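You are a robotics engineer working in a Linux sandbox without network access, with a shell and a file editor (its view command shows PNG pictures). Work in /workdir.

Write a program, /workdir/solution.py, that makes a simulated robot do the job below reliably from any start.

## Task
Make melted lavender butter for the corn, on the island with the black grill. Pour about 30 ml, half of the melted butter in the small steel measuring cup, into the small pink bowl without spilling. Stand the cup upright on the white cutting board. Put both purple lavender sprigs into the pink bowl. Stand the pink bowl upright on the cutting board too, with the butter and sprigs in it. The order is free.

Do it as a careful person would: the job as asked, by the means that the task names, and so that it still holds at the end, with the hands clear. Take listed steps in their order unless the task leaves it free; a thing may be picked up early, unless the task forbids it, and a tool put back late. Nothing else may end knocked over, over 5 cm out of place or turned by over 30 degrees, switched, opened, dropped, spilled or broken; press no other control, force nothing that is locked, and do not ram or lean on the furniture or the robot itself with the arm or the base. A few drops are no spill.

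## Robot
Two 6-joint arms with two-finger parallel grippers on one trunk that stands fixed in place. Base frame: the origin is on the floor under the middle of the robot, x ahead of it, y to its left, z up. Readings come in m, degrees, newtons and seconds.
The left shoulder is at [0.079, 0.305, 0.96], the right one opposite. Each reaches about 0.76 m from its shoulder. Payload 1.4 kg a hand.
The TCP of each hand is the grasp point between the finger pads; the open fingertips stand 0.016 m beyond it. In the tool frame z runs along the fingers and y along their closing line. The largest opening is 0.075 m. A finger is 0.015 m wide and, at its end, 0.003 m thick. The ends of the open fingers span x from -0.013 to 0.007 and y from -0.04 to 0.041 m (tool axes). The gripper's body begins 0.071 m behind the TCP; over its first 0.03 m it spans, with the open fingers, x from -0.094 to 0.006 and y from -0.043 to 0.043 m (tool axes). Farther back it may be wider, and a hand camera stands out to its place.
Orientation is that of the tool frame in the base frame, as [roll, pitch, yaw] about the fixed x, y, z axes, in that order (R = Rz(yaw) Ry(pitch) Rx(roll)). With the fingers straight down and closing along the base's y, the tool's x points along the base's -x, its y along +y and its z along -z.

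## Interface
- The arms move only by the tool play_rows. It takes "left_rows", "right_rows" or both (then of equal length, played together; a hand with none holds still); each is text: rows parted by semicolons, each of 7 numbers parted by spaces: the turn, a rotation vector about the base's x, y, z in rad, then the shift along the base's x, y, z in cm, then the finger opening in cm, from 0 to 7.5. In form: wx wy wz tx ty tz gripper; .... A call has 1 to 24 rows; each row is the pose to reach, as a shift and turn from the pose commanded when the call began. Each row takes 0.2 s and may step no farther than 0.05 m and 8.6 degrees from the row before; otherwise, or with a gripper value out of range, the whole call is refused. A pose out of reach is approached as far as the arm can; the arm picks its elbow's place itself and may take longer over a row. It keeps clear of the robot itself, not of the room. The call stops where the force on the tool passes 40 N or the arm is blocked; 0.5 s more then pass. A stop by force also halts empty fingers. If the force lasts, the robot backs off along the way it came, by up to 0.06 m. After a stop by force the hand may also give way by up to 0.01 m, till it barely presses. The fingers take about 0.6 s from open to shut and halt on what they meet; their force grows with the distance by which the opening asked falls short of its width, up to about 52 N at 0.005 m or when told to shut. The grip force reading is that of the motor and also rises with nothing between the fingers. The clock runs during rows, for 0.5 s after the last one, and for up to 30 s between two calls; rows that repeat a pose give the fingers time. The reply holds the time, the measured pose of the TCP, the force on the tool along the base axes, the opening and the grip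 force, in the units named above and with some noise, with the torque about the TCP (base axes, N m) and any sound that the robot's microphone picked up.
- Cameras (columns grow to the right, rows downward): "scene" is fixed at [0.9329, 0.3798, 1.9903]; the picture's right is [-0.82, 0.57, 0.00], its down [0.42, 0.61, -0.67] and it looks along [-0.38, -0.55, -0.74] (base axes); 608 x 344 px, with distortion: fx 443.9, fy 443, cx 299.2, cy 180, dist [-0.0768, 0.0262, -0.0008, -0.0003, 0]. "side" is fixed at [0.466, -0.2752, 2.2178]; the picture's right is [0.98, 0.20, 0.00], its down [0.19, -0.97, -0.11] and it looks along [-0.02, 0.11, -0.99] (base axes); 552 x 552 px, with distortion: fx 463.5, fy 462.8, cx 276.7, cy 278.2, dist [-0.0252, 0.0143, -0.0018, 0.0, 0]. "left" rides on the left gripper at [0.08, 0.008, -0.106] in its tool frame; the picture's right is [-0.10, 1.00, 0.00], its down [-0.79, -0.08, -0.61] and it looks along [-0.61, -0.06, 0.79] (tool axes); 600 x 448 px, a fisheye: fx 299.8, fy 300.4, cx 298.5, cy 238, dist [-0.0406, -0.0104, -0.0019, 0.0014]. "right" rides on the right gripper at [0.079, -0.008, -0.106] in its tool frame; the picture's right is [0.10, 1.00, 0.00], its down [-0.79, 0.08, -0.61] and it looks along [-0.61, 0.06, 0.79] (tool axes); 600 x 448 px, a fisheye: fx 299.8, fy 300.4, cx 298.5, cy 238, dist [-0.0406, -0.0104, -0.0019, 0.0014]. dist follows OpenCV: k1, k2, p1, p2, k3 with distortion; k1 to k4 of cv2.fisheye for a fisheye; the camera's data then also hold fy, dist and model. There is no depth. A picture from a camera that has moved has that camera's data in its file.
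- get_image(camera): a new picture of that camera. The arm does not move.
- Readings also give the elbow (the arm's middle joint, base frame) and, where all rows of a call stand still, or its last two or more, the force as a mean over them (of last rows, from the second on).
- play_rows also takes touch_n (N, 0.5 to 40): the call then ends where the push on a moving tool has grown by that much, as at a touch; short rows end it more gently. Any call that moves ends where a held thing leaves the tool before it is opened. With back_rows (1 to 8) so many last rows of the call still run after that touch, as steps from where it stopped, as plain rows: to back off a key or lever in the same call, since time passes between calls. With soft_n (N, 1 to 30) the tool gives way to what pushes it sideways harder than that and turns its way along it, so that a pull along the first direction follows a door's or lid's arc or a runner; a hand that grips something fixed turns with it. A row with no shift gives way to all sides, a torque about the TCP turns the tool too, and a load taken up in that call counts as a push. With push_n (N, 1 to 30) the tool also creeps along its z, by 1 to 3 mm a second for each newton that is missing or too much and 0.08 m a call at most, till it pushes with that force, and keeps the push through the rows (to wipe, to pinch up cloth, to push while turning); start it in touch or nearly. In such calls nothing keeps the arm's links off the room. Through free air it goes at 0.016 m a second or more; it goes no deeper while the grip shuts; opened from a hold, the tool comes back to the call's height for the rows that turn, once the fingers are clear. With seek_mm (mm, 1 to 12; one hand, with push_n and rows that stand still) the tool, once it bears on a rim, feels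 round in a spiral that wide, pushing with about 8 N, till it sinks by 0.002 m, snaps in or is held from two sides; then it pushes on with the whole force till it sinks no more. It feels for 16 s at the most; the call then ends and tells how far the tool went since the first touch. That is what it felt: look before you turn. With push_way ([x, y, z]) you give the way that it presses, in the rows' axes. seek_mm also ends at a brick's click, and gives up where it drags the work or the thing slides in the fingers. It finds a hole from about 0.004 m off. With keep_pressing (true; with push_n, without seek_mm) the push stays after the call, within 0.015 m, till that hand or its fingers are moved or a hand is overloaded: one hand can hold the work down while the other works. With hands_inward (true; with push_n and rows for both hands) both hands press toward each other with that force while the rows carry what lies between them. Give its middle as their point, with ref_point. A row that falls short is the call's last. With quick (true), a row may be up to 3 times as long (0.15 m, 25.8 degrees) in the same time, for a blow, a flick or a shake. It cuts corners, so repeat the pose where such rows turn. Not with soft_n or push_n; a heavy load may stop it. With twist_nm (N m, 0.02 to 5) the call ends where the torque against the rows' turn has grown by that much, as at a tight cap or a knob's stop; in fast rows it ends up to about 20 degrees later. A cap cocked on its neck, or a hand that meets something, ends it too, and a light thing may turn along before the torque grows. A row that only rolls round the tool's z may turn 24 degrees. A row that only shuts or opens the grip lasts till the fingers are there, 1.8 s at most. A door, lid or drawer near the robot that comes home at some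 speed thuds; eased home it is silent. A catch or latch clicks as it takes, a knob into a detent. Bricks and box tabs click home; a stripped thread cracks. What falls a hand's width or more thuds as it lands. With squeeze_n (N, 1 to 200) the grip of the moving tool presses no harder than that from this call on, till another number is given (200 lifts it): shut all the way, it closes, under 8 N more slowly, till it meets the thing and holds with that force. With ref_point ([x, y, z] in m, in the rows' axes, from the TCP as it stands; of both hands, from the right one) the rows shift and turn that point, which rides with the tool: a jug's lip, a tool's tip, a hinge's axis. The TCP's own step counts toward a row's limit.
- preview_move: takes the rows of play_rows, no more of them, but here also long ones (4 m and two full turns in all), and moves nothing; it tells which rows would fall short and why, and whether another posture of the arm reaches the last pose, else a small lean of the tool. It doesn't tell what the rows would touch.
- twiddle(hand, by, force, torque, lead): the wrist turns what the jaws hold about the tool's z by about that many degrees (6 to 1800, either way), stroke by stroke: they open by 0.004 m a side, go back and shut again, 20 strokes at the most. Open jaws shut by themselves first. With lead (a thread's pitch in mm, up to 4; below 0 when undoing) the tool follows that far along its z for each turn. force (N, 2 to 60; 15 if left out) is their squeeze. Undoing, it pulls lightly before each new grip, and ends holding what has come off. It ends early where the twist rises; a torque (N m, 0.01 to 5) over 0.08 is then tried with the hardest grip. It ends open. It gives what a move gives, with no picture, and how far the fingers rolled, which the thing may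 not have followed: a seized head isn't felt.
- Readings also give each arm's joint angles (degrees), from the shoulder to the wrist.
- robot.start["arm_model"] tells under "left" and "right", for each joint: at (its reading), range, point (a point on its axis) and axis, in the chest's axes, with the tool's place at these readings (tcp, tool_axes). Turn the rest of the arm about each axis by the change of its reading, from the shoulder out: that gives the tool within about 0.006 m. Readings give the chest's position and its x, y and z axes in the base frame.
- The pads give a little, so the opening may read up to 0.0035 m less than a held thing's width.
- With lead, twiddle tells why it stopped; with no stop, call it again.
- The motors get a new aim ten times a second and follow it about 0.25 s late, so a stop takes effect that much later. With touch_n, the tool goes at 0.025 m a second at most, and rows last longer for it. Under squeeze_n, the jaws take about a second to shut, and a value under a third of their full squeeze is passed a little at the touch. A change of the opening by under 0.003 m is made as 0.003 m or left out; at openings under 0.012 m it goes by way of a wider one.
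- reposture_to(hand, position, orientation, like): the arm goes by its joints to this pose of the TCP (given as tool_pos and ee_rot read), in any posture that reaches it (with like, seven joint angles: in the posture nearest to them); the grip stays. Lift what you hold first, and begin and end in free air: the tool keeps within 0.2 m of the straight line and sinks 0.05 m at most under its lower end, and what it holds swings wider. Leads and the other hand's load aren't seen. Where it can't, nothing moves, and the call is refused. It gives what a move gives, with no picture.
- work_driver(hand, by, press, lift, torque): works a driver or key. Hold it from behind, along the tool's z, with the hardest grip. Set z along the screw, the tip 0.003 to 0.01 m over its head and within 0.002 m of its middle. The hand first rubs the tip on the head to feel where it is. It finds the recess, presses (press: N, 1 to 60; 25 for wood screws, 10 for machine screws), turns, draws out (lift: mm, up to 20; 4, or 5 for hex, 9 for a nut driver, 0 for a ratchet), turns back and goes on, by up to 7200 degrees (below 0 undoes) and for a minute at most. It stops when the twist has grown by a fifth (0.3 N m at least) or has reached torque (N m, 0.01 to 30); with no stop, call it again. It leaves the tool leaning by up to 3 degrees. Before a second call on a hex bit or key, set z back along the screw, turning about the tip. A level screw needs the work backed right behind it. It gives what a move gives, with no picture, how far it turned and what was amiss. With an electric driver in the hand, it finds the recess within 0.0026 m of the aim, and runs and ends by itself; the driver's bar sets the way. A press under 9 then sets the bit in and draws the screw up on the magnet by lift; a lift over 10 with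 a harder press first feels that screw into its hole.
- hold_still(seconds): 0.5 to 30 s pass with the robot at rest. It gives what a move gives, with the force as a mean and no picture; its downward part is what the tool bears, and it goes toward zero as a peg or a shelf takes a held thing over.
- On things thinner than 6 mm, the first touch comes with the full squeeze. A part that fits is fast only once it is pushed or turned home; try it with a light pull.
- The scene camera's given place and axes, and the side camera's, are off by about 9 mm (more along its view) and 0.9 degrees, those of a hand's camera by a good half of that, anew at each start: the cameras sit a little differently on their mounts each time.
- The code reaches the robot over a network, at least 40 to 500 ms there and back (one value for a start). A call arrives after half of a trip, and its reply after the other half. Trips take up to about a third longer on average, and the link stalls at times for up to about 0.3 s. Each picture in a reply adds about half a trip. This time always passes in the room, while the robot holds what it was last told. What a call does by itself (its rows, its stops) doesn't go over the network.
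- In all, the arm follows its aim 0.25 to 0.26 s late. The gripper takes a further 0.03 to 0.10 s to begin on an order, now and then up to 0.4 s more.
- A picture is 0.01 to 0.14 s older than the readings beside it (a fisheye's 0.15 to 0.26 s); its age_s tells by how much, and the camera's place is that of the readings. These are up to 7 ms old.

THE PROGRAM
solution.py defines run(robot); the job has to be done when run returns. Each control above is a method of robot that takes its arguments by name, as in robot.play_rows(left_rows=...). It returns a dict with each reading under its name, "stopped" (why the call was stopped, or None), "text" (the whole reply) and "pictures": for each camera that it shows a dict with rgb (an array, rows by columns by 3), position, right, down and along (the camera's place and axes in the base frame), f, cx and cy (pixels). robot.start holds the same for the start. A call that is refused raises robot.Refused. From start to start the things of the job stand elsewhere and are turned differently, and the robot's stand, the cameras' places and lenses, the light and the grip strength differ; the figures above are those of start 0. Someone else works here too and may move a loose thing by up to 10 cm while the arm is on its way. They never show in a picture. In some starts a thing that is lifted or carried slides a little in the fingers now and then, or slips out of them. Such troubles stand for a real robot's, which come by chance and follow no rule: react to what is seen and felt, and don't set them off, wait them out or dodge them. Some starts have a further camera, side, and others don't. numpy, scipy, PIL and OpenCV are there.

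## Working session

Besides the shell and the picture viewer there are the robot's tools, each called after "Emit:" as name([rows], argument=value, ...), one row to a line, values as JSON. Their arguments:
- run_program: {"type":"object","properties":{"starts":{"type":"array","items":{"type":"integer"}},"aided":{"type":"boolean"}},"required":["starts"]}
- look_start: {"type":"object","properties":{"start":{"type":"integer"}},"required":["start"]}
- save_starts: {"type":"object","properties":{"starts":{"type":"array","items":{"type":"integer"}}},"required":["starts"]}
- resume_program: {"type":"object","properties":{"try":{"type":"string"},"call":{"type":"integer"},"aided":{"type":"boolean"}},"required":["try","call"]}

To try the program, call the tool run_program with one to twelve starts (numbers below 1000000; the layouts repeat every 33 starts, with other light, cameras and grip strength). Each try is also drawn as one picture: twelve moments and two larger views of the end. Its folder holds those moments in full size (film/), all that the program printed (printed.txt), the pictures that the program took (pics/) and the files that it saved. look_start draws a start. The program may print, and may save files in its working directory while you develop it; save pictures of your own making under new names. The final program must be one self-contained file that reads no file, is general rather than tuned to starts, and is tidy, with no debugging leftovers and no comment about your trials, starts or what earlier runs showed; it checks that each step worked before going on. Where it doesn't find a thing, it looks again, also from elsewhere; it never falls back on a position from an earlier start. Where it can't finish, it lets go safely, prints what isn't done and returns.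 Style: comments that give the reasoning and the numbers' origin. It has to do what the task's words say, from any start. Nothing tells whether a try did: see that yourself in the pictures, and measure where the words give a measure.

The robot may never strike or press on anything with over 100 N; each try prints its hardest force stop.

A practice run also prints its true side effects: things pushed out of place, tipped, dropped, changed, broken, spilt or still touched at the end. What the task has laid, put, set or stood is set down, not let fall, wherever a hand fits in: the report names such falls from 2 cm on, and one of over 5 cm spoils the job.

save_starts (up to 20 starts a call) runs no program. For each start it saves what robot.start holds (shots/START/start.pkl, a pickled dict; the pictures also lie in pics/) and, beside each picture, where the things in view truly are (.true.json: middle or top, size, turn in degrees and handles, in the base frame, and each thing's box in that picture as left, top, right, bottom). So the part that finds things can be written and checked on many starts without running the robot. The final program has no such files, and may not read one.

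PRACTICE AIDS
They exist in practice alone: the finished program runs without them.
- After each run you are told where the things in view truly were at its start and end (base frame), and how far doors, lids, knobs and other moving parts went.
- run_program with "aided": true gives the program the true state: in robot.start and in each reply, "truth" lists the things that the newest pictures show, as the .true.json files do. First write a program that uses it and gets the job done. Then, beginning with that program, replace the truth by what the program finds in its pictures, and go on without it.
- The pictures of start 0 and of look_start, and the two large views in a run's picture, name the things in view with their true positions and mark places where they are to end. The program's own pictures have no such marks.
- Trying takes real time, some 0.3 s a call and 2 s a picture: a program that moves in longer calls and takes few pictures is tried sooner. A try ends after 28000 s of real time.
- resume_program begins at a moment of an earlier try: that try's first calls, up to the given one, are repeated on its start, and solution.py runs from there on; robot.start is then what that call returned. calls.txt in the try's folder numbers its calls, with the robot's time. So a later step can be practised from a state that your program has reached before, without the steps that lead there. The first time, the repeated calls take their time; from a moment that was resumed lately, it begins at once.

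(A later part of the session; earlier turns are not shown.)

```bash
cd /workdir; cat src/p4c_eye.py src/p5_plans.py
```

```text
# ---------------------------------------------------------------------------------------------
# The hand's camera.
# ---------------------------------------------------------------------------------------------
def fingertips(opening):
    """The middles of the edges with which the fingers end, on the camera's side."""
    return np.array([(0.005, sign * (opening / 2 + 0.0015), FINGERTIP) for sign in (-1, 1)])


class Eye:
    def __init__(self, robot, arm):
        self.robot, self.arm = robot, arm
        self.first = View(robot.start["pictures"][arm.name])
        self.given_mount = inverse(arm.read_pose) @ self.first.pose     # on the tool
        self.mount, self.seat = self.given_mount, np.zeros(6)
        self.white = None

    def place(self, view, opening, load=None):
        """Blanks out the gripper and its load in a view."""
        balls = hand_balls(opening)
        to_camera = inverse(self.mount)
        corners = np.r_[np.eye(3), -np.eye(3)]
        fingers = balls[balls[:, 2] > -0.08]
        parts = [(to_camera, fingers[fingers[:, 1] * sign > 0]) for sign in (-1, 1)]
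        parts.append((to_camera, np.array([(x, y, z, 0.004) for x in (0.004, -0.09)
                                           for y in (-0.05, 0.05) for z in (-0.068, -0.15)])))
        if load is not None:
            # One outline round both a cup and its handle would also hide what lies beside them.
            # What sticks out far swings by some mm with the load's seat in the fingers.
            far = length(load.balls[:, :2]) > 0.045
            parts += [(to_camera @ load.pose, part)
                      for part in (load.balls[~far], load.balls[far] + [0, 0, 0, 0.006])]
        for pose, part in parts:
            view.hide(apply(pose, (part[:, None, :3] + part[:, None, 3:] * corners).reshape(-1, 3)))
        return view

    def look(self):
        # A picture is up to 0.26 s old, and the arm has to have been at rest by then.
        self.arm.wait(0.5)
        view = View(self.robot.get_image(camera=self.arm.name)["pictures"][self.arm.name])
        view.read_q, view.pose = self.arm.read_q, self.arm.pose @ self.mount
        self.place(view, self.arm.width, self.arm.load)
        worktop = cells((0.58, view.pose[1, 3]), (0.24, 0.3), 0.01, TOP)
        if self.white is None:
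            balance([view], worktop)
        else:
            view.expose(self.white, worktop)
        return view

    def sight(self, opening, load=None):
        """Gives a test of whether points would be in the picture from poses of the tool."""
        blank = copy.copy(self.first)
        blank.clear = blank.clear.copy()
        self.place(blank, opening, load)
        return lambda tool, points: blank.shows(
            blank.project(apply(inverse(tool @ self.mount), points)))

    def viewpoints(self, wanted, distances, count=30000):
        """Random joint angles, clear of everything, from which all the wanted points are seen."""
        arm, target = self.arm, np.mean(wanted, 0)
        swing, tilt, lean, roll, far, across, up = arm.random.uniform(
            (-25, -5, -30, -130, distances[0], -0.5, -0.7), (25, 65, 30, 130, distances[1], 0.5, 0),
            (count, 7)).T
        ahead = heading(target - shoulder(arm.side))
        cameras = (turn("z", ahead + swing) @ turn("y", -tilt)
                   @ turn("x", lean) @ turn("z", roll) @ FINGERS_DOWN @ self.mount)
        ray = np.c_[across, up, np.ones(count)]
        ray = (cameras[:, :3, :3] @ (ray / length(ray)[:, None])[..., None])[..., 0]
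        cameras[:, :3, 3] = target - far[:, None] * ray
        tools = cameras @ inverse(self.mount)
        q = arm.solve(tools)
        # From under 33 degrees above the worktop, rims are too flat to be measured well.
        q = q[self.sight(arm.opening)(tools, wanted).all(1) & (-ray[:, 2] > np.sin(np.radians(33)))
              & (arm.reach_left(q) > 4) & (np.abs(arm.side * q[:, 0] - ahead) < 40)]
        # The fingers stay above the bowl's rim, wherever someone may put the bowl meanwhile.
        q = q[tool_pose(arm.side, q)[:, 2, 3] > TOP + BOWL_HEIGHT + 0.04]
        return q[arm.room(q, load=arm.load) > 0.02]

    def calibrate(self, views, tips, sightings, board=None):
        """Finds the joints' offsets and the camera's seat, and corrects the views by them.

        They are what makes all views agree on where each thing is, and the fingertips appear
        where they do. sightings: (view, rim, middle of the rim in the camera's frame).
        Gives the median miss, which is under 1 if all is as expected.
        """
        arm = self.arm
        rims = list(dict.fromkeys(rim for _, rim, _ in sightings))
        which = np.array([rims.index(rim) for _, rim, _ in sightings])
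        where = [views.index(view) for view, _, _ in sightings]
        seen = np.array([middle for _, _, middle in sightings])
        read_q = np.array([view.read_q for view in views])
        edges = [] if board is None else [board_edges(view, board) for view in views]
        board = np.zeros(3) if board is None else board

        def residuals(values):
            mount = self.given_mount @ small_pose(values[6:12])
            to_camera = inverse(tool_pose(arm.side, read_q + values[:6]) @ mount)
            middles = np.c_[values[15:].reshape(-1, 2), [TOP + rim.height for rim in rims]]
            expected = apply(to_camera[where], middles[which, None])[:, 0]
            # Slack in the joints leaves 1.5 mm, and 0.6 pixels of a rim's size tell its distance.
            misses = [(expected * (length(seen) / length(expected))[:, None] - seen) / 0.0015,
                      np.log(length(expected) / length(seen)) / length(seen)
                      * [500 * rims[k].radius for k in which]]
            for pose, (points, pixels, across) in zip(to_camera, edges):
                points = apply(pose @ board_pose(board + values[12:15]), points)
                misses.append(((views[0].project(points) - pixels) * across).sum(1) / 2)
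            if tips is not None:
                misses.append(2 * (views[0].project(apply(inverse(mount), fingertips(OPEN))) - tips))
            return np.concatenate([miss.ravel() for miss in misses])

        places = np.array([apply(view.pose, [middle])[0, :2] for view, _, middle in sightings])
        values = np.r_[arm.offsets, self.seat, 0, 0, 0,
                       np.ravel([np.median(places[which == k], 0) for k in range(len(rims))])]
        # The errors that the robot's description names: degrees for joints, m and degrees for
        # the camera's seat. The places of the things are free.
        priors = np.r_[1, 1, 1.5, 2.5, 2.5, 2.5, 0.005, 0.005, 0.012, 0.5, 0.5, 0.5, 0.1, 0.1, 10,
                       [10] * 2 * len(rims)]
        for scale in (30, 8, 2) if not edges else (4, 1.5):
            values = robust_fit(residuals, values, priors, scale, 4)
        arm.offsets, self.seat = values[:6], values[6:12]
        self.mount = self.given_mount @ small_pose(self.seat)
        for view in views:
            view.pose = tool_pose(arm.side, view.read_q + arm.offsets) @ self.mount
        return np.median(np.abs(residuals(values)))


def spread_out(candidates, start, count):
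    """So many of these joint angles as differ most, in an order that keeps the ways short."""
    chosen = list(candidates[np.argsort(length(candidates - start))[:1]])
    while len(chosen) < count:
        apart = length((candidates[:, None] - np.array(chosen)) * [2, 1, 1, 1, 1.3, 0.5]).min(1)
        chosen.append(candidates[np.argmax(apart)])
    tour = [start]
    while chosen:
        tour.append(chosen.pop(np.argmin(length(np.array(chosen) - tour[-1]))))
    return tour[1:]


# ---------------------------------------------------------------------------------------------
# Choosing grasps. Cup and bowl are both wider than the gripper opens, so each is pinched by its
# wall, with one finger inside, above the butter. The pads then bear the weight's torque by
# pressure, not by friction, and the grasp is free to go round the rim to where the arm reaches.
# A plan's worth is its least room (m), plus a little for what else is wished for.
# ---------------------------------------------------------------------------------------------
STRADDLE = 0.034        # the opening with which the fingers go down on both sides of a wall
SHUT = 0.004            # about what they stand open on it
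SPRIG_OPENING = 0.028
SPRIG_HOVER = 0.085     # above the bowl's rim, wherever someone may put the bowl
AMPLE = 0.022           # more room than this makes a plan no better
CARRY = 0.03            # a vessel is lifted by this much before it goes anywhere
TILTS = np.array([25, 48, 60, 70])      # a pour is checked at these tilts of the cup


class Vessel:
    """pinch: radius, height and outward lean of the wall where the TCP takes it.

    hover: how far above that the fingertips are higher than any rim. droop: degrees by which
    the weight tips it in the grip, which no reading shows. foot: the radius that it stands on.
    """

    def __init__(self, name, rim, balls, pinch, hover, droop, foot):
        self.name, self.rim, self.balls, self.pinch = name, rim, balls, pinch
        self.hover, self.droop, self.foot = hover, droop, foot

    def grasps(self, around, pitch, facing):
        """Poses of the tool that pinch the wall, in the vessel's frame.

        around: where on the rim; pitch: the turn about the closing line, which is free;
        facing: 0 or 180, the side on which the camera is.
        """
        radius, height, lean = self.pinch
        return (turn("z", around) @ shift(radius, 0, height) @ turn("y", lean)
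                @ turn("z", facing + 90) @ turn("y", -pitch) @ FINGERS_DOWN)

    def above(self, grasp, height):
        """The pose, in the vessel's frame, from which the fingers come down along the wall."""
        out = grasp[..., :2, 3] / self.pinch[0] * height * np.tan(np.radians(self.pinch[2]))
        return shift(out[..., 0], out[..., 1], height) @ grasp

    def load(self, grasp):
        """The vessel as it hangs in the fingers."""
        hinge = turn("z", heading(grasp[:2, 3])) @ shift(self.pinch[0], 0, self.pinch[1])
        return Load(inverse(grasp) @ hinge @ turn("y", -self.droop) @ inverse(hinge), self.balls)


CUP = Vessel("cup", CUP_RIM, CUP_BALLS, (0.037, CUP_HEIGHT - 0.009, 0), 0.065, 4, 0.039)
BOWL = Vessel("bowl", BOWL_RIM, BOWL_BALLS, (0.0675, BOWL_HEIGHT - 0.014, 15), 0.055, 3, 0.05)


def grasp_room(arm, vessel, grasps):
    """The room that the arm has on its way down to these grasps and at the lift."""
    poses = [vessel.above(grasps, height) for height in (0, 0.02, vessel.hover)]
    q = arm.solve(arm.world.at[vessel.name] @ np.stack(poses, -3))
    return arm.room(q, STRADDLE, tips_touch=(vessel.name,)).min(-1)


def pouring_pose(bowl, spout, towards, tilt):
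    """The cup's pose when it pours over the point spout of its rim, towards a heading.

    The lip stays over the bowl's middle, as low as leaves the foot 15 mm over the bowl's rim.
    """
    over_rim = np.interp(tilt, [0, 25, 45, 60], [0.074, 0.052, 0.034, 0.024])
    return (shift(bowl[0, 3], bowl[1, 3], bowl[2, 3] + BOWL_HEIGHT + over_rim) @ turn("z", towards)
            @ turn("y", tilt) @ shift(-CUP_INSIDE, 0, -CUP_HEIGHT) @ turn("z", -spout))


def best_pour(eye, load):
    """The worth, spout and heading of the best way to pour with the cup so held."""
    arm, bowl = eye.arm, eye.arm.world.at["bowl"]
    pinch = heading(inverse(load.pose)[:2, 3])
    spout, towards = grid(np.arange(-180, 180, 15), np.arange(-180, 180, 15))
    cups = pouring_pose(bowl, spout[:, None], towards[:, None], TILTS)
    tools = cups @ inverse(load.pose)
    q = arm.solve(tools)
    # The butter must run neither over the fingers nor along the handle.
    some = ((np.abs(wrap(spout - pinch)) >= 95) & (np.abs(spout) >= 75)
            & (arm.reach_left(q).min(1) > 2))
    if not some.any():
        return -1, 0, 0
    spout, towards, cups, tools, q = (a[some] for a in (spout, towards, cups, tools, q))
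    room = arm.room(q, SHUT, load, load_touches=("bowl",)).min(1)
    handle = from_wall(apply(cups, CUP_BALLS[-8:, :3]), bowl, BOWL_WALL).min((1, 2)) - 0.007
    # The camera has to see about half of the bowl's rim, and of the pool's edge within it.
    in_sight, pool = eye.sight(SHUT, load), apply(bowl, ring(0.033, 0.011, 24))
    rim_seen = in_sight(tools[:, :3], apply(bowl, ring(BOWL_RADIUS, BOWL_HEIGHT, 24)))
    cameras = (tools[:, 1:3] @ eye.mount)[..., None, :3, 3]
    pool_seen = in_sight(tools[:, 1:3], pool) & BOWL_RIM.lets_see(pool, cameras, bowl[:3, 3])
    seen = np.minimum(rim_seen.mean(2).min(1), pool_seen.mean(2).min(1))
    worth = (np.minimum(np.minimum(room, handle), AMPLE) - 0.05 * np.maximum(0.65 - seen, 0)
             - 0.00002 * (180 - np.abs(wrap(spout - pinch))))
    best = np.argmax(worth)
    return worth[best], spout[best], towards[best]


def board_places(arm, vessel, load, keep_free=None):
    """Worth and pose of the places on the board at which a vessel so held can be stood.

    keep_free: spots, of which it is to leave at least one to the bowl and the hand on it.
    """
    board = arm.world.board
    across, along, yaw = grid(np.arange(-0.12, 0.121, 0.015), np.arange(-0.21, 0.211, 0.03),
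                              np.arange(-180, 180, 15))
    places = board_pose(board) @ shift(across, along) @ turn("z", yaw)
    # Not just the foot is to be on the board, but most of the cup's handle too.
    middle = (vessel.balls[:, :3].min(0) + vessel.balls[:, :3].max(0)) / 2
    inside = np.minimum(inside_board(places[:, :3, 3], board) - vessel.foot,
                        inside_board(apply(places, [middle])[:, 0], board) - 0.022)
    tools = (places @ inverse(load.pose))[:, None]
    q = arm.solve(shift(z=np.array([0, CARRY])) @ tools)
    some = (inside > 0.012) & (arm.reach_left(q).min(1) > 2)
    places, inside, q = places[some], inside[some], q[some]
    room = np.minimum(arm.room(q, SHUT, load, load_touches=("top",)).min(1),
                      arm.room(q[:, 0], STRADDLE))
    worth = np.minimum(room, AMPLE) - 0.4 * np.maximum(0.04 - inside, 0)
    if keep_free is not None and len(keep_free):
        ends = apply(places, [(0, 0, 0), (HANDLE_END - CUP_OUTSIDE, 0, 0)])[..., None, :2]
        worth -= 0.15 * np.maximum(0.19 - length(ends - keep_free).min(1).max(1), 0)
    return worth, places


def best_grasp(arm, vessel, worth_of, dislike):
    """The grasp on a vessel that leaves most room, both at the grasp and in what follows.

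    worth_of(load, needed) rates what follows, and may give up once that is less than needed.
    """
    around, pitch, facing = grid(np.arange(-180, 180, 15), np.arange(0, 51, 10), (0, 180))
    grasps = vessel.grasps(around, pitch, facing)
    room = np.minimum(grasp_room(arm, vessel, grasps), AMPLE)
    # A little chance in the choice keeps a second try from being just like the first.
    bonus = arm.random.uniform(0, 0.001, len(room)) - dislike(around)
    pose, best = arm.world.at.pop(vessel.name), (-1, None)
    for k in np.argsort(-room - bonus):
        if room[k] < 0.003 or room[k] + bonus[k] < best[0] + 0.003:
            break
        worth = min(room[k], worth_of(vessel.load(grasps[k]), best[0] - bonus[k])) + bonus[k]
        best = max(best, (worth, grasps[k]), key=lambda plan: plan[0])
    arm.world.at[vessel.name] = pose
    if best[0] < -0.02:
        raise Trouble(f"no grasp on the {vessel.name} will do")
    return best[1]


def sprig_grasps(along, skew, pitch, lean, facing):
    """Poses of the tool, in a sprig's frame, whose lowest corner is level with its underside."""
    poses = turn("x", lean) @ turn("z", facing) @ turn("y", -pitch) @ FINGERS_DOWN
    corners = apply(poses, [(-0.008, 0, FINGERTIP), (0.007, 0, FINGERTIP)])
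    lowest = np.take_along_axis(corners, corners[..., 2].argmin(-1)[..., None, None], -2)[..., 0, :]
    tip = np.where(np.abs(pitch)[..., None] < 8, corners.mean(-2), lowest)
    return (shift(along) @ turn("z", skew)
            @ shift(-tip[..., 0], -tip[..., 1], -0.004 - lowest[..., 2]) @ poses)


def over_sprig(arm, tools, share=1.0):
    """Poses on the way up from a sprig; far out it leans back, since the arm reaches less high."""
    out = tools[..., :2, 3] - shoulder(arm.side)[:2]
    back = out * (np.clip(length(out) - 0.45, 0, 0.04) / length(out))[..., None]
    return shift(-share * back[..., 0], -share * back[..., 1], share * SPRIG_HOVER) @ tools


def sprig_room(eye, sprig, grasps, opening):
    """The room on the way down to a sprig, and how much of the sprig is in sight from above."""
    arm = eye.arm
    tools = np.stack([over_sprig(arm, sprig @ grasps, share) for share in (0, 0.35, 1)], -3)
    room = arm.room(arm.solve(tools), opening, tips_touch=("top",)).min(-1)
    seen = eye.sight(opening)(tools[..., 2, :, :], apply(sprig, SPRIG_BALLS[1:, :3]))
    return room, seen.mean(-1)


def held_sprig(grasp):
    """A sprig as it lies in the fingers, which turn it square to themselves as they shut."""
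    along = apply(grasp, [(0, 0, FINGERTIP)])[0, 0]
    skew = wrap(2 * heading(grasp[:2, 1]) - 180) / 2
    return Load(inverse(grasp) @ shift(along) @ turn("z", skew) @ shift(-along), SPRIG_BALLS)


def best_sprig_grasp(eye, sprig, others):
    """Worth and pose of the best grasp on a sprig, with no pull; or None.

    The hand may pitch along the sprig, but hardly lean across it: with one fingertip on the
    worktop, the other would then pass over a stem that is only 6 mm high.
    """
    choices = grid((-0.012, 0, 0.012, 0.024), np.arange(-30, 31, 15), np.arange(-40, 41, 10),
                   (-8, -4, 0, 4, 8), (0, 180))
    # At a steep pitch the fingers' slanting edges lie low, and must not cross the sprig.
    along, skew, pitch, lean, facing = (a[(choices[1] == 0) | (choices[2] <= 20)] for a in choices)
    grasps = sprig_grasps(along, skew, pitch, lean, facing)
    room, seen = sprig_room(eye, sprig, grasps, SPRIG_OPENING)
    tips = apply(sprig @ grasps, fingertips(SPRIG_OPENING))
    room = np.minimum(room, from_sprigs(tips, others).min(1))
    worth = (np.minimum(room, 0.012) + 0.008 * seen - 0.0005 * np.abs(lean) - 0.1 * np.abs(along)
             - 0.0002 * np.abs(skew) - 0.00005 * np.abs(pitch - 10)
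             + eye.arm.random.uniform(0, 0.001, len(room)))
    for k in [k for k in np.argsort(-worth) if room[k] > 0.005][:20]:
        if best_release(eye.arm, held_sprig(grasps[k]).pose, [], sprig @ grasps[k])[0] > 0.006:
            return worth[k], grasps[k], None
    return None


def best_rake(eye, sprig, others):
    """Worth, pose and pull with which the shut fingers bring a sprig into the open; or None.

    Caught in its middle it comes along; caught nearer to one end it also swings round.
    """
    world, plans = eye.arm.world, []
    pitch, lean, facing = grid(np.arange(-40, 41, 10), np.arange(-40, 41, 5), (0, 180))
    for along, towards in zip(*grid((0, -0.03, 0.03), (65, 90, 115, -65, -90, -115))):
        pull = np.r_[direction(towards), 0] * (0.04 if along else 0.07)
        # Friction resists its turning as if it all lay 33 mm from the middle.
        swing = np.degrees(along * pull[1] / (along**2 + 0.033**2))
        after = sprig @ shift(*pull) @ shift(along) @ turn("z", swing) @ shift(-along)
        grasps = shift(y=-0.015 * np.sign(towards)) @ sprig_grasps(along, 0, pitch, lean, facing)
        ends = apply(sprig, [(along, -0.015 * np.sign(towards), 0), pull + [along, 0, 0]])
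        if (min(ends[:, 0].min() - 0.012, after[0, 3] - 0.028) < world.edge
                or world.distance(apply(after, SPRIG_BALLS[:, :3]), ("top",)).min() < 0.01):
            continue
        room, seen = sprig_room(eye, sprig, grasps, 0)
        room = np.minimum(room, sprig_room(eye, sprig @ shift(*pull), grasps, 0)[0])
        worth = (np.minimum(room, 0.012) + 0.006 * seen - 0.0002 * np.abs(lean)
                 - 0.0001 * np.abs(pitch) + eye.arm.random.uniform(0, 0.001, len(room)))
        best = np.argmax(worth - (room < 0.003))
        if room[best] >= 0.003 and (then := best_sprig_grasp(eye, after, [])) is not None:
            # It should not shove the other sprig, which may lie close to the edge.
            swept = apply(blend(sprig, after, np.linspace(0, 1, 8)), SPRIG_BALLS[:, :3])
            plans.append((worth[best] + then[0] + min(from_sprigs(swept, others).min(), 0.012)
                          - 0.0001 * abs(abs(towards) - 90) - 0.1 * abs(along), grasps[best], pull))
    return max(plans, key=lambda plan: plan[0], default=None)


def clear_of_bowl(arm, tool):
    """The pose near that of the tool in which the held sprig lies clear of the bowl's belly."""
    far, towards = grid(np.arange(0, 0.101, 0.01), np.arange(-180, 180, 15))
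    pulls = far[:, None] * direction(towards)
    tools = shift(pulls[:, 0], pulls[:, 1], np.minimum(far, 0.004)) @ tool
    points = apply(tools @ arm.load.pose, SPRIG_BALLS[:, :3])
    clear = length(points[..., :2] - arm.world.at["bowl"][:2, 3]).min(1) - BOWL_RADIUS
    room = np.minimum(arm.room(arm.solve(tools), None, arm.load, ("top",), ("top",)),
                      points[:, len(SPRIG_BALLS) // 2, 0] - arm.world.edge - 0.01)
    return tools[np.argmax(np.minimum(clear, 0.015) + 2 * np.minimum(room, 0.003) - 0.05 * far)]


def best_release(arm, held, others, start):
    """Room and pose of the tool that lay a sprig so held across the bowl, beside the others.

    Other things being equal, it turns little from the pose start.
    """
    bowl = arm.world.at["bowl"]
    yaw, slant, roll = grid(np.arange(-180, 180, 15), np.arange(-30, 31, 15), np.arange(-40, 41, 10))
    # The bowl is half a ball, in which a sprig comes to rest 34 mm from the middle of the rim.
    tools = (bowl @ shift(z=BOWL_HEIGHT) @ turn("z", yaw) @ turn("y", slant)
             @ shift(z=-0.027 + 0.005 * len(others)) @ turn("x", roll) @ inverse(held))
    q = arm.solve(shift(z=np.array([0, 0.02, 0.04])) @ tools[:, None])
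    room = np.minimum(arm.room(q, 0.016).min(1), 0.018)
    # Head to tail, the sprigs can be told apart, and leave most of the rim free for the fingers.
    worth = room - sum(0.00003 * np.abs(wrap(yaw - other + 180)) for other in others)
    best = np.argmax(worth - 0.00003 * np.abs(roll) - 0.00015 * np.abs(slant)
                     - 0.00002 * angle_between(tools, start))
    return room[best], tools[best]
```

```bash
cd /workdir; sed -n 1,420p src/p6_job.py
```

```text
# ---------------------------------------------------------------------------------------------
# Keeping track of where things are.
# ---------------------------------------------------------------------------------------------
MOVED = 0.012       # looks from different postures agree to about 4 mm; more than this is a move


def first_glance(robot, world):
    """Rough places (to 3 cm) from the fixed cameras, which say where the hand has to look."""
    pictures = robot.start["pictures"]
    for _ in range(3):
        views, bowl = [], None
        for name in ("side", "scene"):
            if name in pictures:
                view = View(pictures[name])
                if (found := bowl_from_afar(view)) is not None:
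                    views.append(view)
                    bowl = found
        if views:
            # The island lies across the robot's front, and the grill stands square on it.
            near, far = (0.7, bowl[1], 0), (0.3, 0.5)
            world.board = find_board(views, near, far, np.arange(-90, 90, 5), 0.01)
            world.grill = find_grill(views, near, far, np.arange(-30, 31, 10), 0.01, (0.02, 0.11))
        if world.board is not None and world.grill is not None:
            world.at["bowl"] = shift(*bowl[:2], TOP)
            for view in views:
                if (cup := CUP_RIM.search(view, np.r_[bowl[:2], TOP], 0.5, 0)) is not None:
                    world.at["cup"] = shift(*cup)
            return
        pictures = {name: robot.get_image(camera=name)["pictures"][name]
                    for name in ("side", "scene") if name in pictures}
    raise Trouble("the fixed cameras do not show bowl, board and grill")


def bowl_from_afar(view):
    # The island may end anywhere, so its colour is taken piece by piece, and then by the bowl.
    for y in (0, -0.45, 0.45):
        balance([view], cells((0.6, y), 0.25, 0.01, TOP))
        if (bowl := BOWL_RIM.search(view, np.array([0.55, y, TOP]), 0.4, 0)) is not None:
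            balance([view], cells(bowl, (0.12, 0.35), 0.01, TOP))
            if BOWL_RIM.find(view, bowl, 0.05, 0.02, 0.3) is not None:
                return bowl
    return None


def surround(place, radius, height):
    """Points round a place, at a height above the worktop, for a view to take in."""
    return ring(radius, 0, 8) + [*place[:2], TOP + height]


class Scout:
    """Looks for things with the hand's camera and keeps the world up to date."""

    def __init__(self, eye):
        self.eye, self.arm, self.world = eye, eye.arm, eye.arm.world
        self.cup_sightings = []     # views of the cup as it stands now, and its foot in each
        self.handle_known = False

    def tour(self, wanted, distances, count=1, anew=False):
        """Views of some points from so many postures: the nearest one first, unless anew."""
        candidates = self.eye.viewpoints(wanted, distances)
        if anew:
            candidates = candidates[:4]
        views = []
        for q in spread_out(candidates, self.arm.q, min(count, len(candidates))):
            self.arm.go(q)
            views.append(self.eye.look())
        return views

    def survey(self):
        """Calibrates the camera on the arm, and then finds everything precisely."""
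        world = self.world
        for radius in (0.2, 0.25, 0.3):
            if "cup" in world.at:
                break
            bowl = world.at["bowl"][:3, 3]
            for view in self.tour(surround(bowl, radius, 0), (0.3, 0.55), 2):
                if (cup := CUP_RIM.find(view, bowl, 0.5, 0.03, 0.25)) is not None:
                    world.at["cup"] = shift(*cup[:2], TOP)
        if "cup" not in world.at:
            raise Trouble("the cup was not found")
        for _ in range(4):
            views = self.tour(np.r_[surround(world.at["bowl"][:2, 3], 0.09, BOWL_HEIGHT),
                                    surround(world.at["cup"][:2, 3], 0.06, CUP_HEIGHT)],
                              (0.22, 0.42), 7)
            if len(views) > 3 and self.calibrate(views):
                break
        else:
            raise Trouble("the hand's views do not agree with each other")
        # The arm will work all along the board's near side: see what stands at its two ends.
        corners = apply(board_pose(world.board), np.c_[
            np.transpose(grid((-1, 1), (-1, 1))) * BOARD_HALF, np.zeros(4)])
        for _ in range(3):
            for corner in corners[np.argsort(corners[:, 0])[:2]]:
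                views += self.tour(np.r_[surround(corner, 0.13, 0), surround(corner, 0.1, 0.12)],
                                   (0.3, 0.55), 2)
            self.find_fixtures(views)
            if len(world.posts) == 2:
                break
        world.unsure = False
        for view in views:
            self.spot(CUP, view, passing=True)
            self.spot(BOWL, view, passing=True)
        self.note_sprigs(self.loose_sprigs(views, world.at["bowl"][:3, 3], 0.35))

    def calibrate(self, views):
        """Tells whether the views could be made to agree; they can't if a thing was moved."""
        eye, world = self.eye, self.world
        middle = (world.at["bowl"] + world.at["cup"])[:2, 3] / 2
        eye.white = balance(views, cells(middle, (0.14, 0.25), 0.01, TOP))
        expected = views[0].project(apply(inverse(eye.mount), fingertips(OPEN)))
        tips, board = find_fingertips(views, expected), None
        # At first the camera is up to 6 degrees and 3 cm off, so the rims are looked for loosely.
        for slack, needed in ((0.032, 0.15), (0.008, 0.35)):
            sightings = [(view, vessel.rim, foot) for vessel in (BOWL, CUP) for view in views
                         if (foot := vessel.rim.find(view, world.at[vessel.name][:3, 3], 0.15,
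                                                     slack, needed)) is not None]
            sightings = [(view, rim, apply(inverse(view.pose), [foot + [0, 0, rim.height]])[0])
                         for view, rim, foot in sightings]
            if len(sightings) < len(views):
                return False
            if slack < 0.01:
                board = find_board(views, world.board, 0.1, np.arange(-7, 8), 0.004)
            agree = eye.calibrate(views, tips, sightings, board) < 1
        for vessel in (BOWL, CUP):
            places = [on_level(view, apply(view.pose, [middle])[0], TOP + rim.height)[:2]
                      for view, rim, middle in sightings if rim is vessel.rim]
            if len(places) < 3:
                agree = False
            elif np.percentile(length(places - np.median(places, 0)), 85) < MOVED:
                world.at[vessel.name] = shift(*np.median(places, 0), TOP)
            else:
                world.at[vessel.name], agree = shift(*places[-1], TOP), False
        debug('calib', agree, self.arm.offsets, eye.seat, tips is not None, len(sightings))
        return agree

    def find_fixtures(self, views):
        world = self.world
        self.find_board_again(views)
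        world.edge = find_edge(views, world.at["bowl"][:2, 3])
        grill = find_grill(views, world.grill, 0.13, np.arange(-14, 15, 2), 0.004, (0,))
        world.grill = world.grill if grill is None else grill
        # The grill hides things behind it, and corn is as yellow as the mug.
        points = cells(world.board, 0.45, 0.008, TOP)
        points = points[inside_grill(points, world.grill) < -0.1]
        world.posts = [post for look in (JAR, MUG)
                       if (post := find_post(views, points, look)) is not None]

    def find_board_again(self, views):
        world = self.world
        board = find_board(views, world.board, 0.12, np.arange(-8, 9), 0.004)
        world.board = world.board if board is None else board

    def spot(self, vessel, view, within=0.13, passing=False):
        """Notes where a view shows a vessel; gives the place of its foot as measured, or None.

        A view in passing is not chosen for measuring, and only counts if it shows a clear move.
        """
        world, rim = self.world, vessel.rim
        if vessel.name not in world.at:
            return None
        last, top = world.at[vessel.name], np.array([0, 0, rim.height])
        # A cup in the hand hides much of the bowl's rim.
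        needed = 0.35 if self.arm.load is None else 0.25
        foot = rim.find(view, last[:3, 3], within, 0.004, needed)
        if foot is None and not passing:
            foot = rim.find(view, last[:3, 3], within, 0.012, needed)
        if foot is None:
            return None
        away = length(view.pose[:3, 3] - foot - top)
        steep = (view.pose[2, 3] - last[2, 3] - rim.height) / away
        # Seen nearly edge-on, a rim also fits in wrong places: such a view can only confirm.
        if steep < 0.2:
            return foot if length(foot - last[:3, 3]) < ROUGHLY else None
        # What it stands on tells the rim's height to 4 mm, as the arm sags; its size in the
        # picture, which is good to 0.6 pixels, tells that better from close by.
        spread = 0.6 * away**2 / (rim.radius * view.focal[0])
        level = np.average([foot[2], world.footing(foot)], weights=[0.004**2, (spread * steep)**2])
        place, yaw = on_level(view, foot + top, level + rim.height) - top, heading(last[:2, 0])
        # A view that is both far and flat tells the place less well.
        moved = length((place - last[:3, 3])[:2]) > max(MOVED, min(0.1 * away, MOVED / steep))
        if vessel is CUP:
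            if moved:
                self.cup_sightings, self.handle_known = [], False
            self.cup_sightings.append((view, foot))
            handle, clear = find_handle(self.cup_sightings)
            # After a dozen views, more of them would not make it any clearer.
            if clear or len(self.cup_sightings) > 12:
                yaw, self.handle_known = handle, True
        place = place if moved or not passing else last[:3, 3]
        world.at[vessel.name] = shift(*place) @ turn("z", yaw)
        return foot

    def search(self, where, radius, height):
        """Views of where a thing is thought to be: from close by, then wider and from elsewhere."""
        yield from self.tour(surround(where()[:2, 3], radius + 0.02, height), (0.18, 0.3))
        for more in (0.02, 0.08, 0.12, 0.12, 0.18, 0.18):
            yield from self.tour(surround(where()[:2, 3], radius + more, height),
                                 (0.2 + more, 0.32 + 1.3 * more), anew=True)

    def locate(self, vessel):
        """Looks till it has seen the vessel, and knows which way the cup's handle points."""
        for view in self.search(lambda: self.world.at[vessel.name], 0.09, vessel.rim.height):
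            self.spot(BOWL if vessel is CUP else CUP, view, passing=True)
            if self.spot(vessel, view, 0.2) is not None and (vessel is BOWL or self.handle_known):
                return
        raise Trouble(f"the {vessel.name} was not found")

    def loose_sprigs(self, views, near, within):
        """Rating and pose of the sprigs that lie outside the bowl, the clearest first."""
        world, found = self.world, []
        for view in views:
            for rating, pose in find_sprigs(view, near, within):
                middle, camera = pose[:3, 3], view.pose[:3, 3]
                # The glossy grill mirrors them.
                if (inside_grill(middle, world.grill) < 0
                        and not BOWL_RIM.lets_see(middle, camera, world.at["bowl"][:3, 3])):
                    pose[:3, 3] = on_level(view, middle, world.footing(middle) + 0.004)
                    found.append((rating, pose))
        return distinct(found)

    def note_sprigs(self, found):
        self.world.sprigs = [pose for _, pose in found[:2]]

    def spot_sprigs(self, view, within):
        """Notes where a view shows the loose sprigs; tells whether the first was among them."""
        sprigs, marks = self.world.sprigs, SPRIG_BALLS[:, :3]
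        found = [pose for _, pose in self.loose_sprigs([view], sprigs[0][:3, 3], within)]
        pairs = sorted((length(apply(new, marks) - apply(old, marks)).mean(), i, j)
                       for i, old in enumerate(sprigs) for j, new in enumerate(found))
        matched = {}
        for _, i, j in pairs:
            if i not in matched and j not in matched.values():
                matched[i], sprigs[i] = j, found[j]
        if len(sprigs) + len(self.world.laid) < 2:
            sprigs += [new for j, new in enumerate(found) if j not in matched.values()][:1]
        return 0 in matched

    def sweep(self, count, needed=0.0):
        """Looks everywhere till it has seen so many loose sprigs; tells whether it has."""
        world, found = self.world, []
        # The arm works in a strip along the island's edge, so that is where sprigs can lie.
        for x, y in zip(*grid((0.1, 0.28), (0.25, 0.05, -0.15))):
            place = np.array([world.edge + x, world.board[1] + y])
            views = self.tour(surround(place, 0.12, 0), (0.25, 0.42), 2)
            found = distinct(found + [sprig for sprig in self.loose_sprigs(views, place, 0.3)
                                      if sprig[0] > needed])
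            if len(found) >= count:
                break
        self.note_sprigs(found)
        return len(found) >= count

    def locate_sprig(self):
        """Looks for the first loose sprig, and failing that for any; tells whether it saw one."""
        if self.world.sprigs:
            for view in self.search(lambda: self.world.sprigs[0], 0.06, 0):
                self.spot(BOWL, view, passing=True)
                if self.spot_sprigs(view, 0.2):
                    return True
        return self.sweep(1)

    def into_bowl(self, count):
        """Up to so many views down into the bowl, with the place of its foot in each."""
        bowl = self.world.at["bowl"][:3, 3]
        candidates = self.eye.viewpoints(surround(bowl, 0.09, BOWL_HEIGHT), (0.14, 0.26))
        cameras = (tool_pose(self.arm.side, candidates) @ self.eye.mount)[:, None, :3, 3]
        floor = BOWL_RIM.lets_see(bowl + ring(0.04, 0.01, 12), cameras, bowl).mean(1)
        candidates = candidates[floor >= min(floor.max(initial=0), 0.9)]
        for q in spread_out(candidates, self.arm.q, min(count, len(candidates))):
            self.arm.go(q)
            view = self.eye.look()
            if (foot := self.spot(BOWL, view)) is not None:
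                yield view, foot


# ---------------------------------------------------------------------------------------------
# Measuring the pour.
# ---------------------------------------------------------------------------------------------
WANTED = 30.0           # ml
TRICKLE = 1.0           # ml that still run out after the last look, while the cup tips back
# Tilt of the cup, and the ml that have run out by then: from its shape and the 60 ml in it.
OUTFLOW = np.array([(46.7, 0), (50, 8.2), (54, 17), (58, 24.7), (62, 31.4), (66, 37.3),
                    (70, 42.5), (80, 52.8), (93, 60)])


def butter_in_bowl(view, foot):
    """The ml in the bowl; None if the view does not tell."""
    radius = pool_radius(view, foot)
    return None if radius is None else np.interp(radius, POOL[:, 0], POOL[:, 2])


class Gauge:
    """Tells how much has been poured, from both the cup's tilt and the pool's size.

    The tilt alone is off by some degrees, since the fill and the cup's seat in the fingers
    differ; the pool alone is off by some ml. So each look narrows down the tilt's error.
    """

    def __init__(self, before):
        self.before, self.errors = before, np.arange(-20, 20.1, 0.25)
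        self.belief = self.likelihood(self.errors / 3)

    @staticmethod
    def likelihood(misses):
        """Student's t, which allows for a wrong reading now and then."""
        return (1 + misses**2 / 4)**-2.5

    def amounts(self, tilt):
        return np.maximum(np.interp(tilt + self.errors, *OUTFLOW.T), self.before)

    def note(self, tilt, pool):
        # Since the last look the cup may have crept in the fingers, or even slid.
        self.belief = gaussian_filter1d(self.belief, 1) + 0.002 * self.belief.mean()
        spread = 1 + 0.05 * self.amounts(tilt)
        self.belief *= self.likelihood((self.amounts(tilt) - pool) / spread) / spread

    def poured(self, tilt):
        return np.average(self.amounts(tilt), weights=self.belief)

    def next_tilt(self, tilt):
        """Up to 2.5 degrees on, which let out some 5 ml."""
        tilts = tilt + np.linspace(0.6, 2.5, 20)
        return np.interp(WANTED - TRICKLE, [self.poured(more) for more in tilts], tilts)


# ---------------------------------------------------------------------------------------------
# The job.
# ---------------------------------------------------------------------------------------------
TRIES = 5


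class Job:
    def __init__(self, robot):
        self.robot, self.world = robot, World()
        self.troubles = (Trouble, robot.Refused)
        self.poured = 0.0
        self.held = None    # the vessel in the hand, and where it stood
        self.pinch = None   # the pose from which the tool lifted the last sprig

    def prepare(self):
        robot, world = self.robot, self.world
        first_glance(robot, world)
        names = ("left", "right") if world.board[1] > 0 else ("right", "left")
        self.arm, idle = (Arm(robot, name, world) for name in names)
        # The robot keeps its hands a quarter of a metre apart, so a near idle arm swings aside.
        if length(idle.pose[:2, 3] - world.at["bowl"][:2, 3]) < 0.55:
            idle.follow(np.linspace(idle.q, np.r_[-85, idle.q[1:]], 20))
        self.eye = Eye(robot, self.arm)
        self.scout = Scout(self.eye)
        self.scout.survey()
        debug('world', world.board, world.grill, world.posts, {k: (v[:3, 3], heading(v[:2, 0])) for k, v in world.at.items()}, [(v[:3, 3], heading(v[:2, 0])) for v in world.sprigs])

    def on_board(self, vessel):
        pose = self.world.at.get(vessel.name)
        return pose is not None and inside_board(pose[:3, 3], self.world.board) > vessel.foot

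    def left_to_do(self):
        """The steps that are not done yet, with their names, in the order that suits them."""
        ready = not self.world.unsure
        steps = ((self.pour, "pour the butter", self.poured > 0.8 * WANTED),
                 (self.move_cup, "stand the cup on the board", ready and self.on_board(CUP)),
                 (self.move_sprig, "put the sprigs into the bowl", len(self.world.laid) > 1),
                 (self.move_bowl, "stand the bowl on the board", ready and self.on_board(BOWL)))
        return {step: name for step, name, done in steps if not done}

    def work(self):
        failures, inspected = Counter(), False
        for _ in range(6 * TRIES):
            names = self.left_to_do()
            steps = [step for step in names if failures[step] < TRIES]
            if inspected and not steps:
                return
            # The pour comes first, since sprigs would hide the pool. Any other step that failed
            # twice waits for the rest, which may clear its way.
            step = min(steps, key=lambda s: failures[s] // 2 * (s != self.pour),
                       default=self.inspect)
            inspected = not steps
            debug('STEP', step.__name__)
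            try:
                step()
            except self.troubles as trouble:
                print(f"Could not {names.get(step, 'check the result')} yet: {trouble}.")
                debug('TROUBLE', trouble)
                failures[step] += 1
                self.recover()

    # -- vessels -----------------------------------------------------------------------------
    def stays(self, vessel, pose):
        now = self.world.at[vessel.name]
        return length((now - pose)[:2, 3]) < MOVED and angle_between(now, pose) < 15

    def approach(self, vessel, grasp, trust):
        """Brings the tool to a high and then a low pose over a grasp, and looks at each.

        Tells whether the vessel stayed in its place. With trust, the low look need not show it:
        the other vessel may hide it.
        """
        arm, world, scout = self.arm, self.world, self.scout
        # The fingertips are just over the rim at 35 mm above the grasp.
        high, low = vessel.above(grasp, vessel.hover), vessel.above(grasp, 0.035)
        planned = world.at[vessel.name]
        arm.go(arm.solve(planned @ high))
        view = self.eye.look()
        scout.spot(BOWL if vessel is CUP else CUP, view, passing=True)
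        if scout.spot(vessel, view) is None:
            debug('not seen from hover')
            scout.locate(vessel)
            arm.go(arm.solve(planned @ high))
        debug('hover', vessel.name, (world.at[vessel.name] - planned)[:3, 3], angle_between(world.at[vessel.name], planned))
        if not self.stays(vessel, planned):
            return False
        planned = world.at[vessel.name]
        arm.slide(planned @ low, 0.003, 3, STEADY)
        view = self.eye.look()
        seen = (scout.spot(vessel, view, passing=True) is not None
                or vessel.rim.is_at(view, planned[:3, 3]))
        debug('low look', vessel.name, seen, (world.at[vessel.name] - planned)[:3, 3], angle_between(world.at[vessel.name], planned))
        if (seen or trust) and self.stays(vessel, planned):
            return True
```

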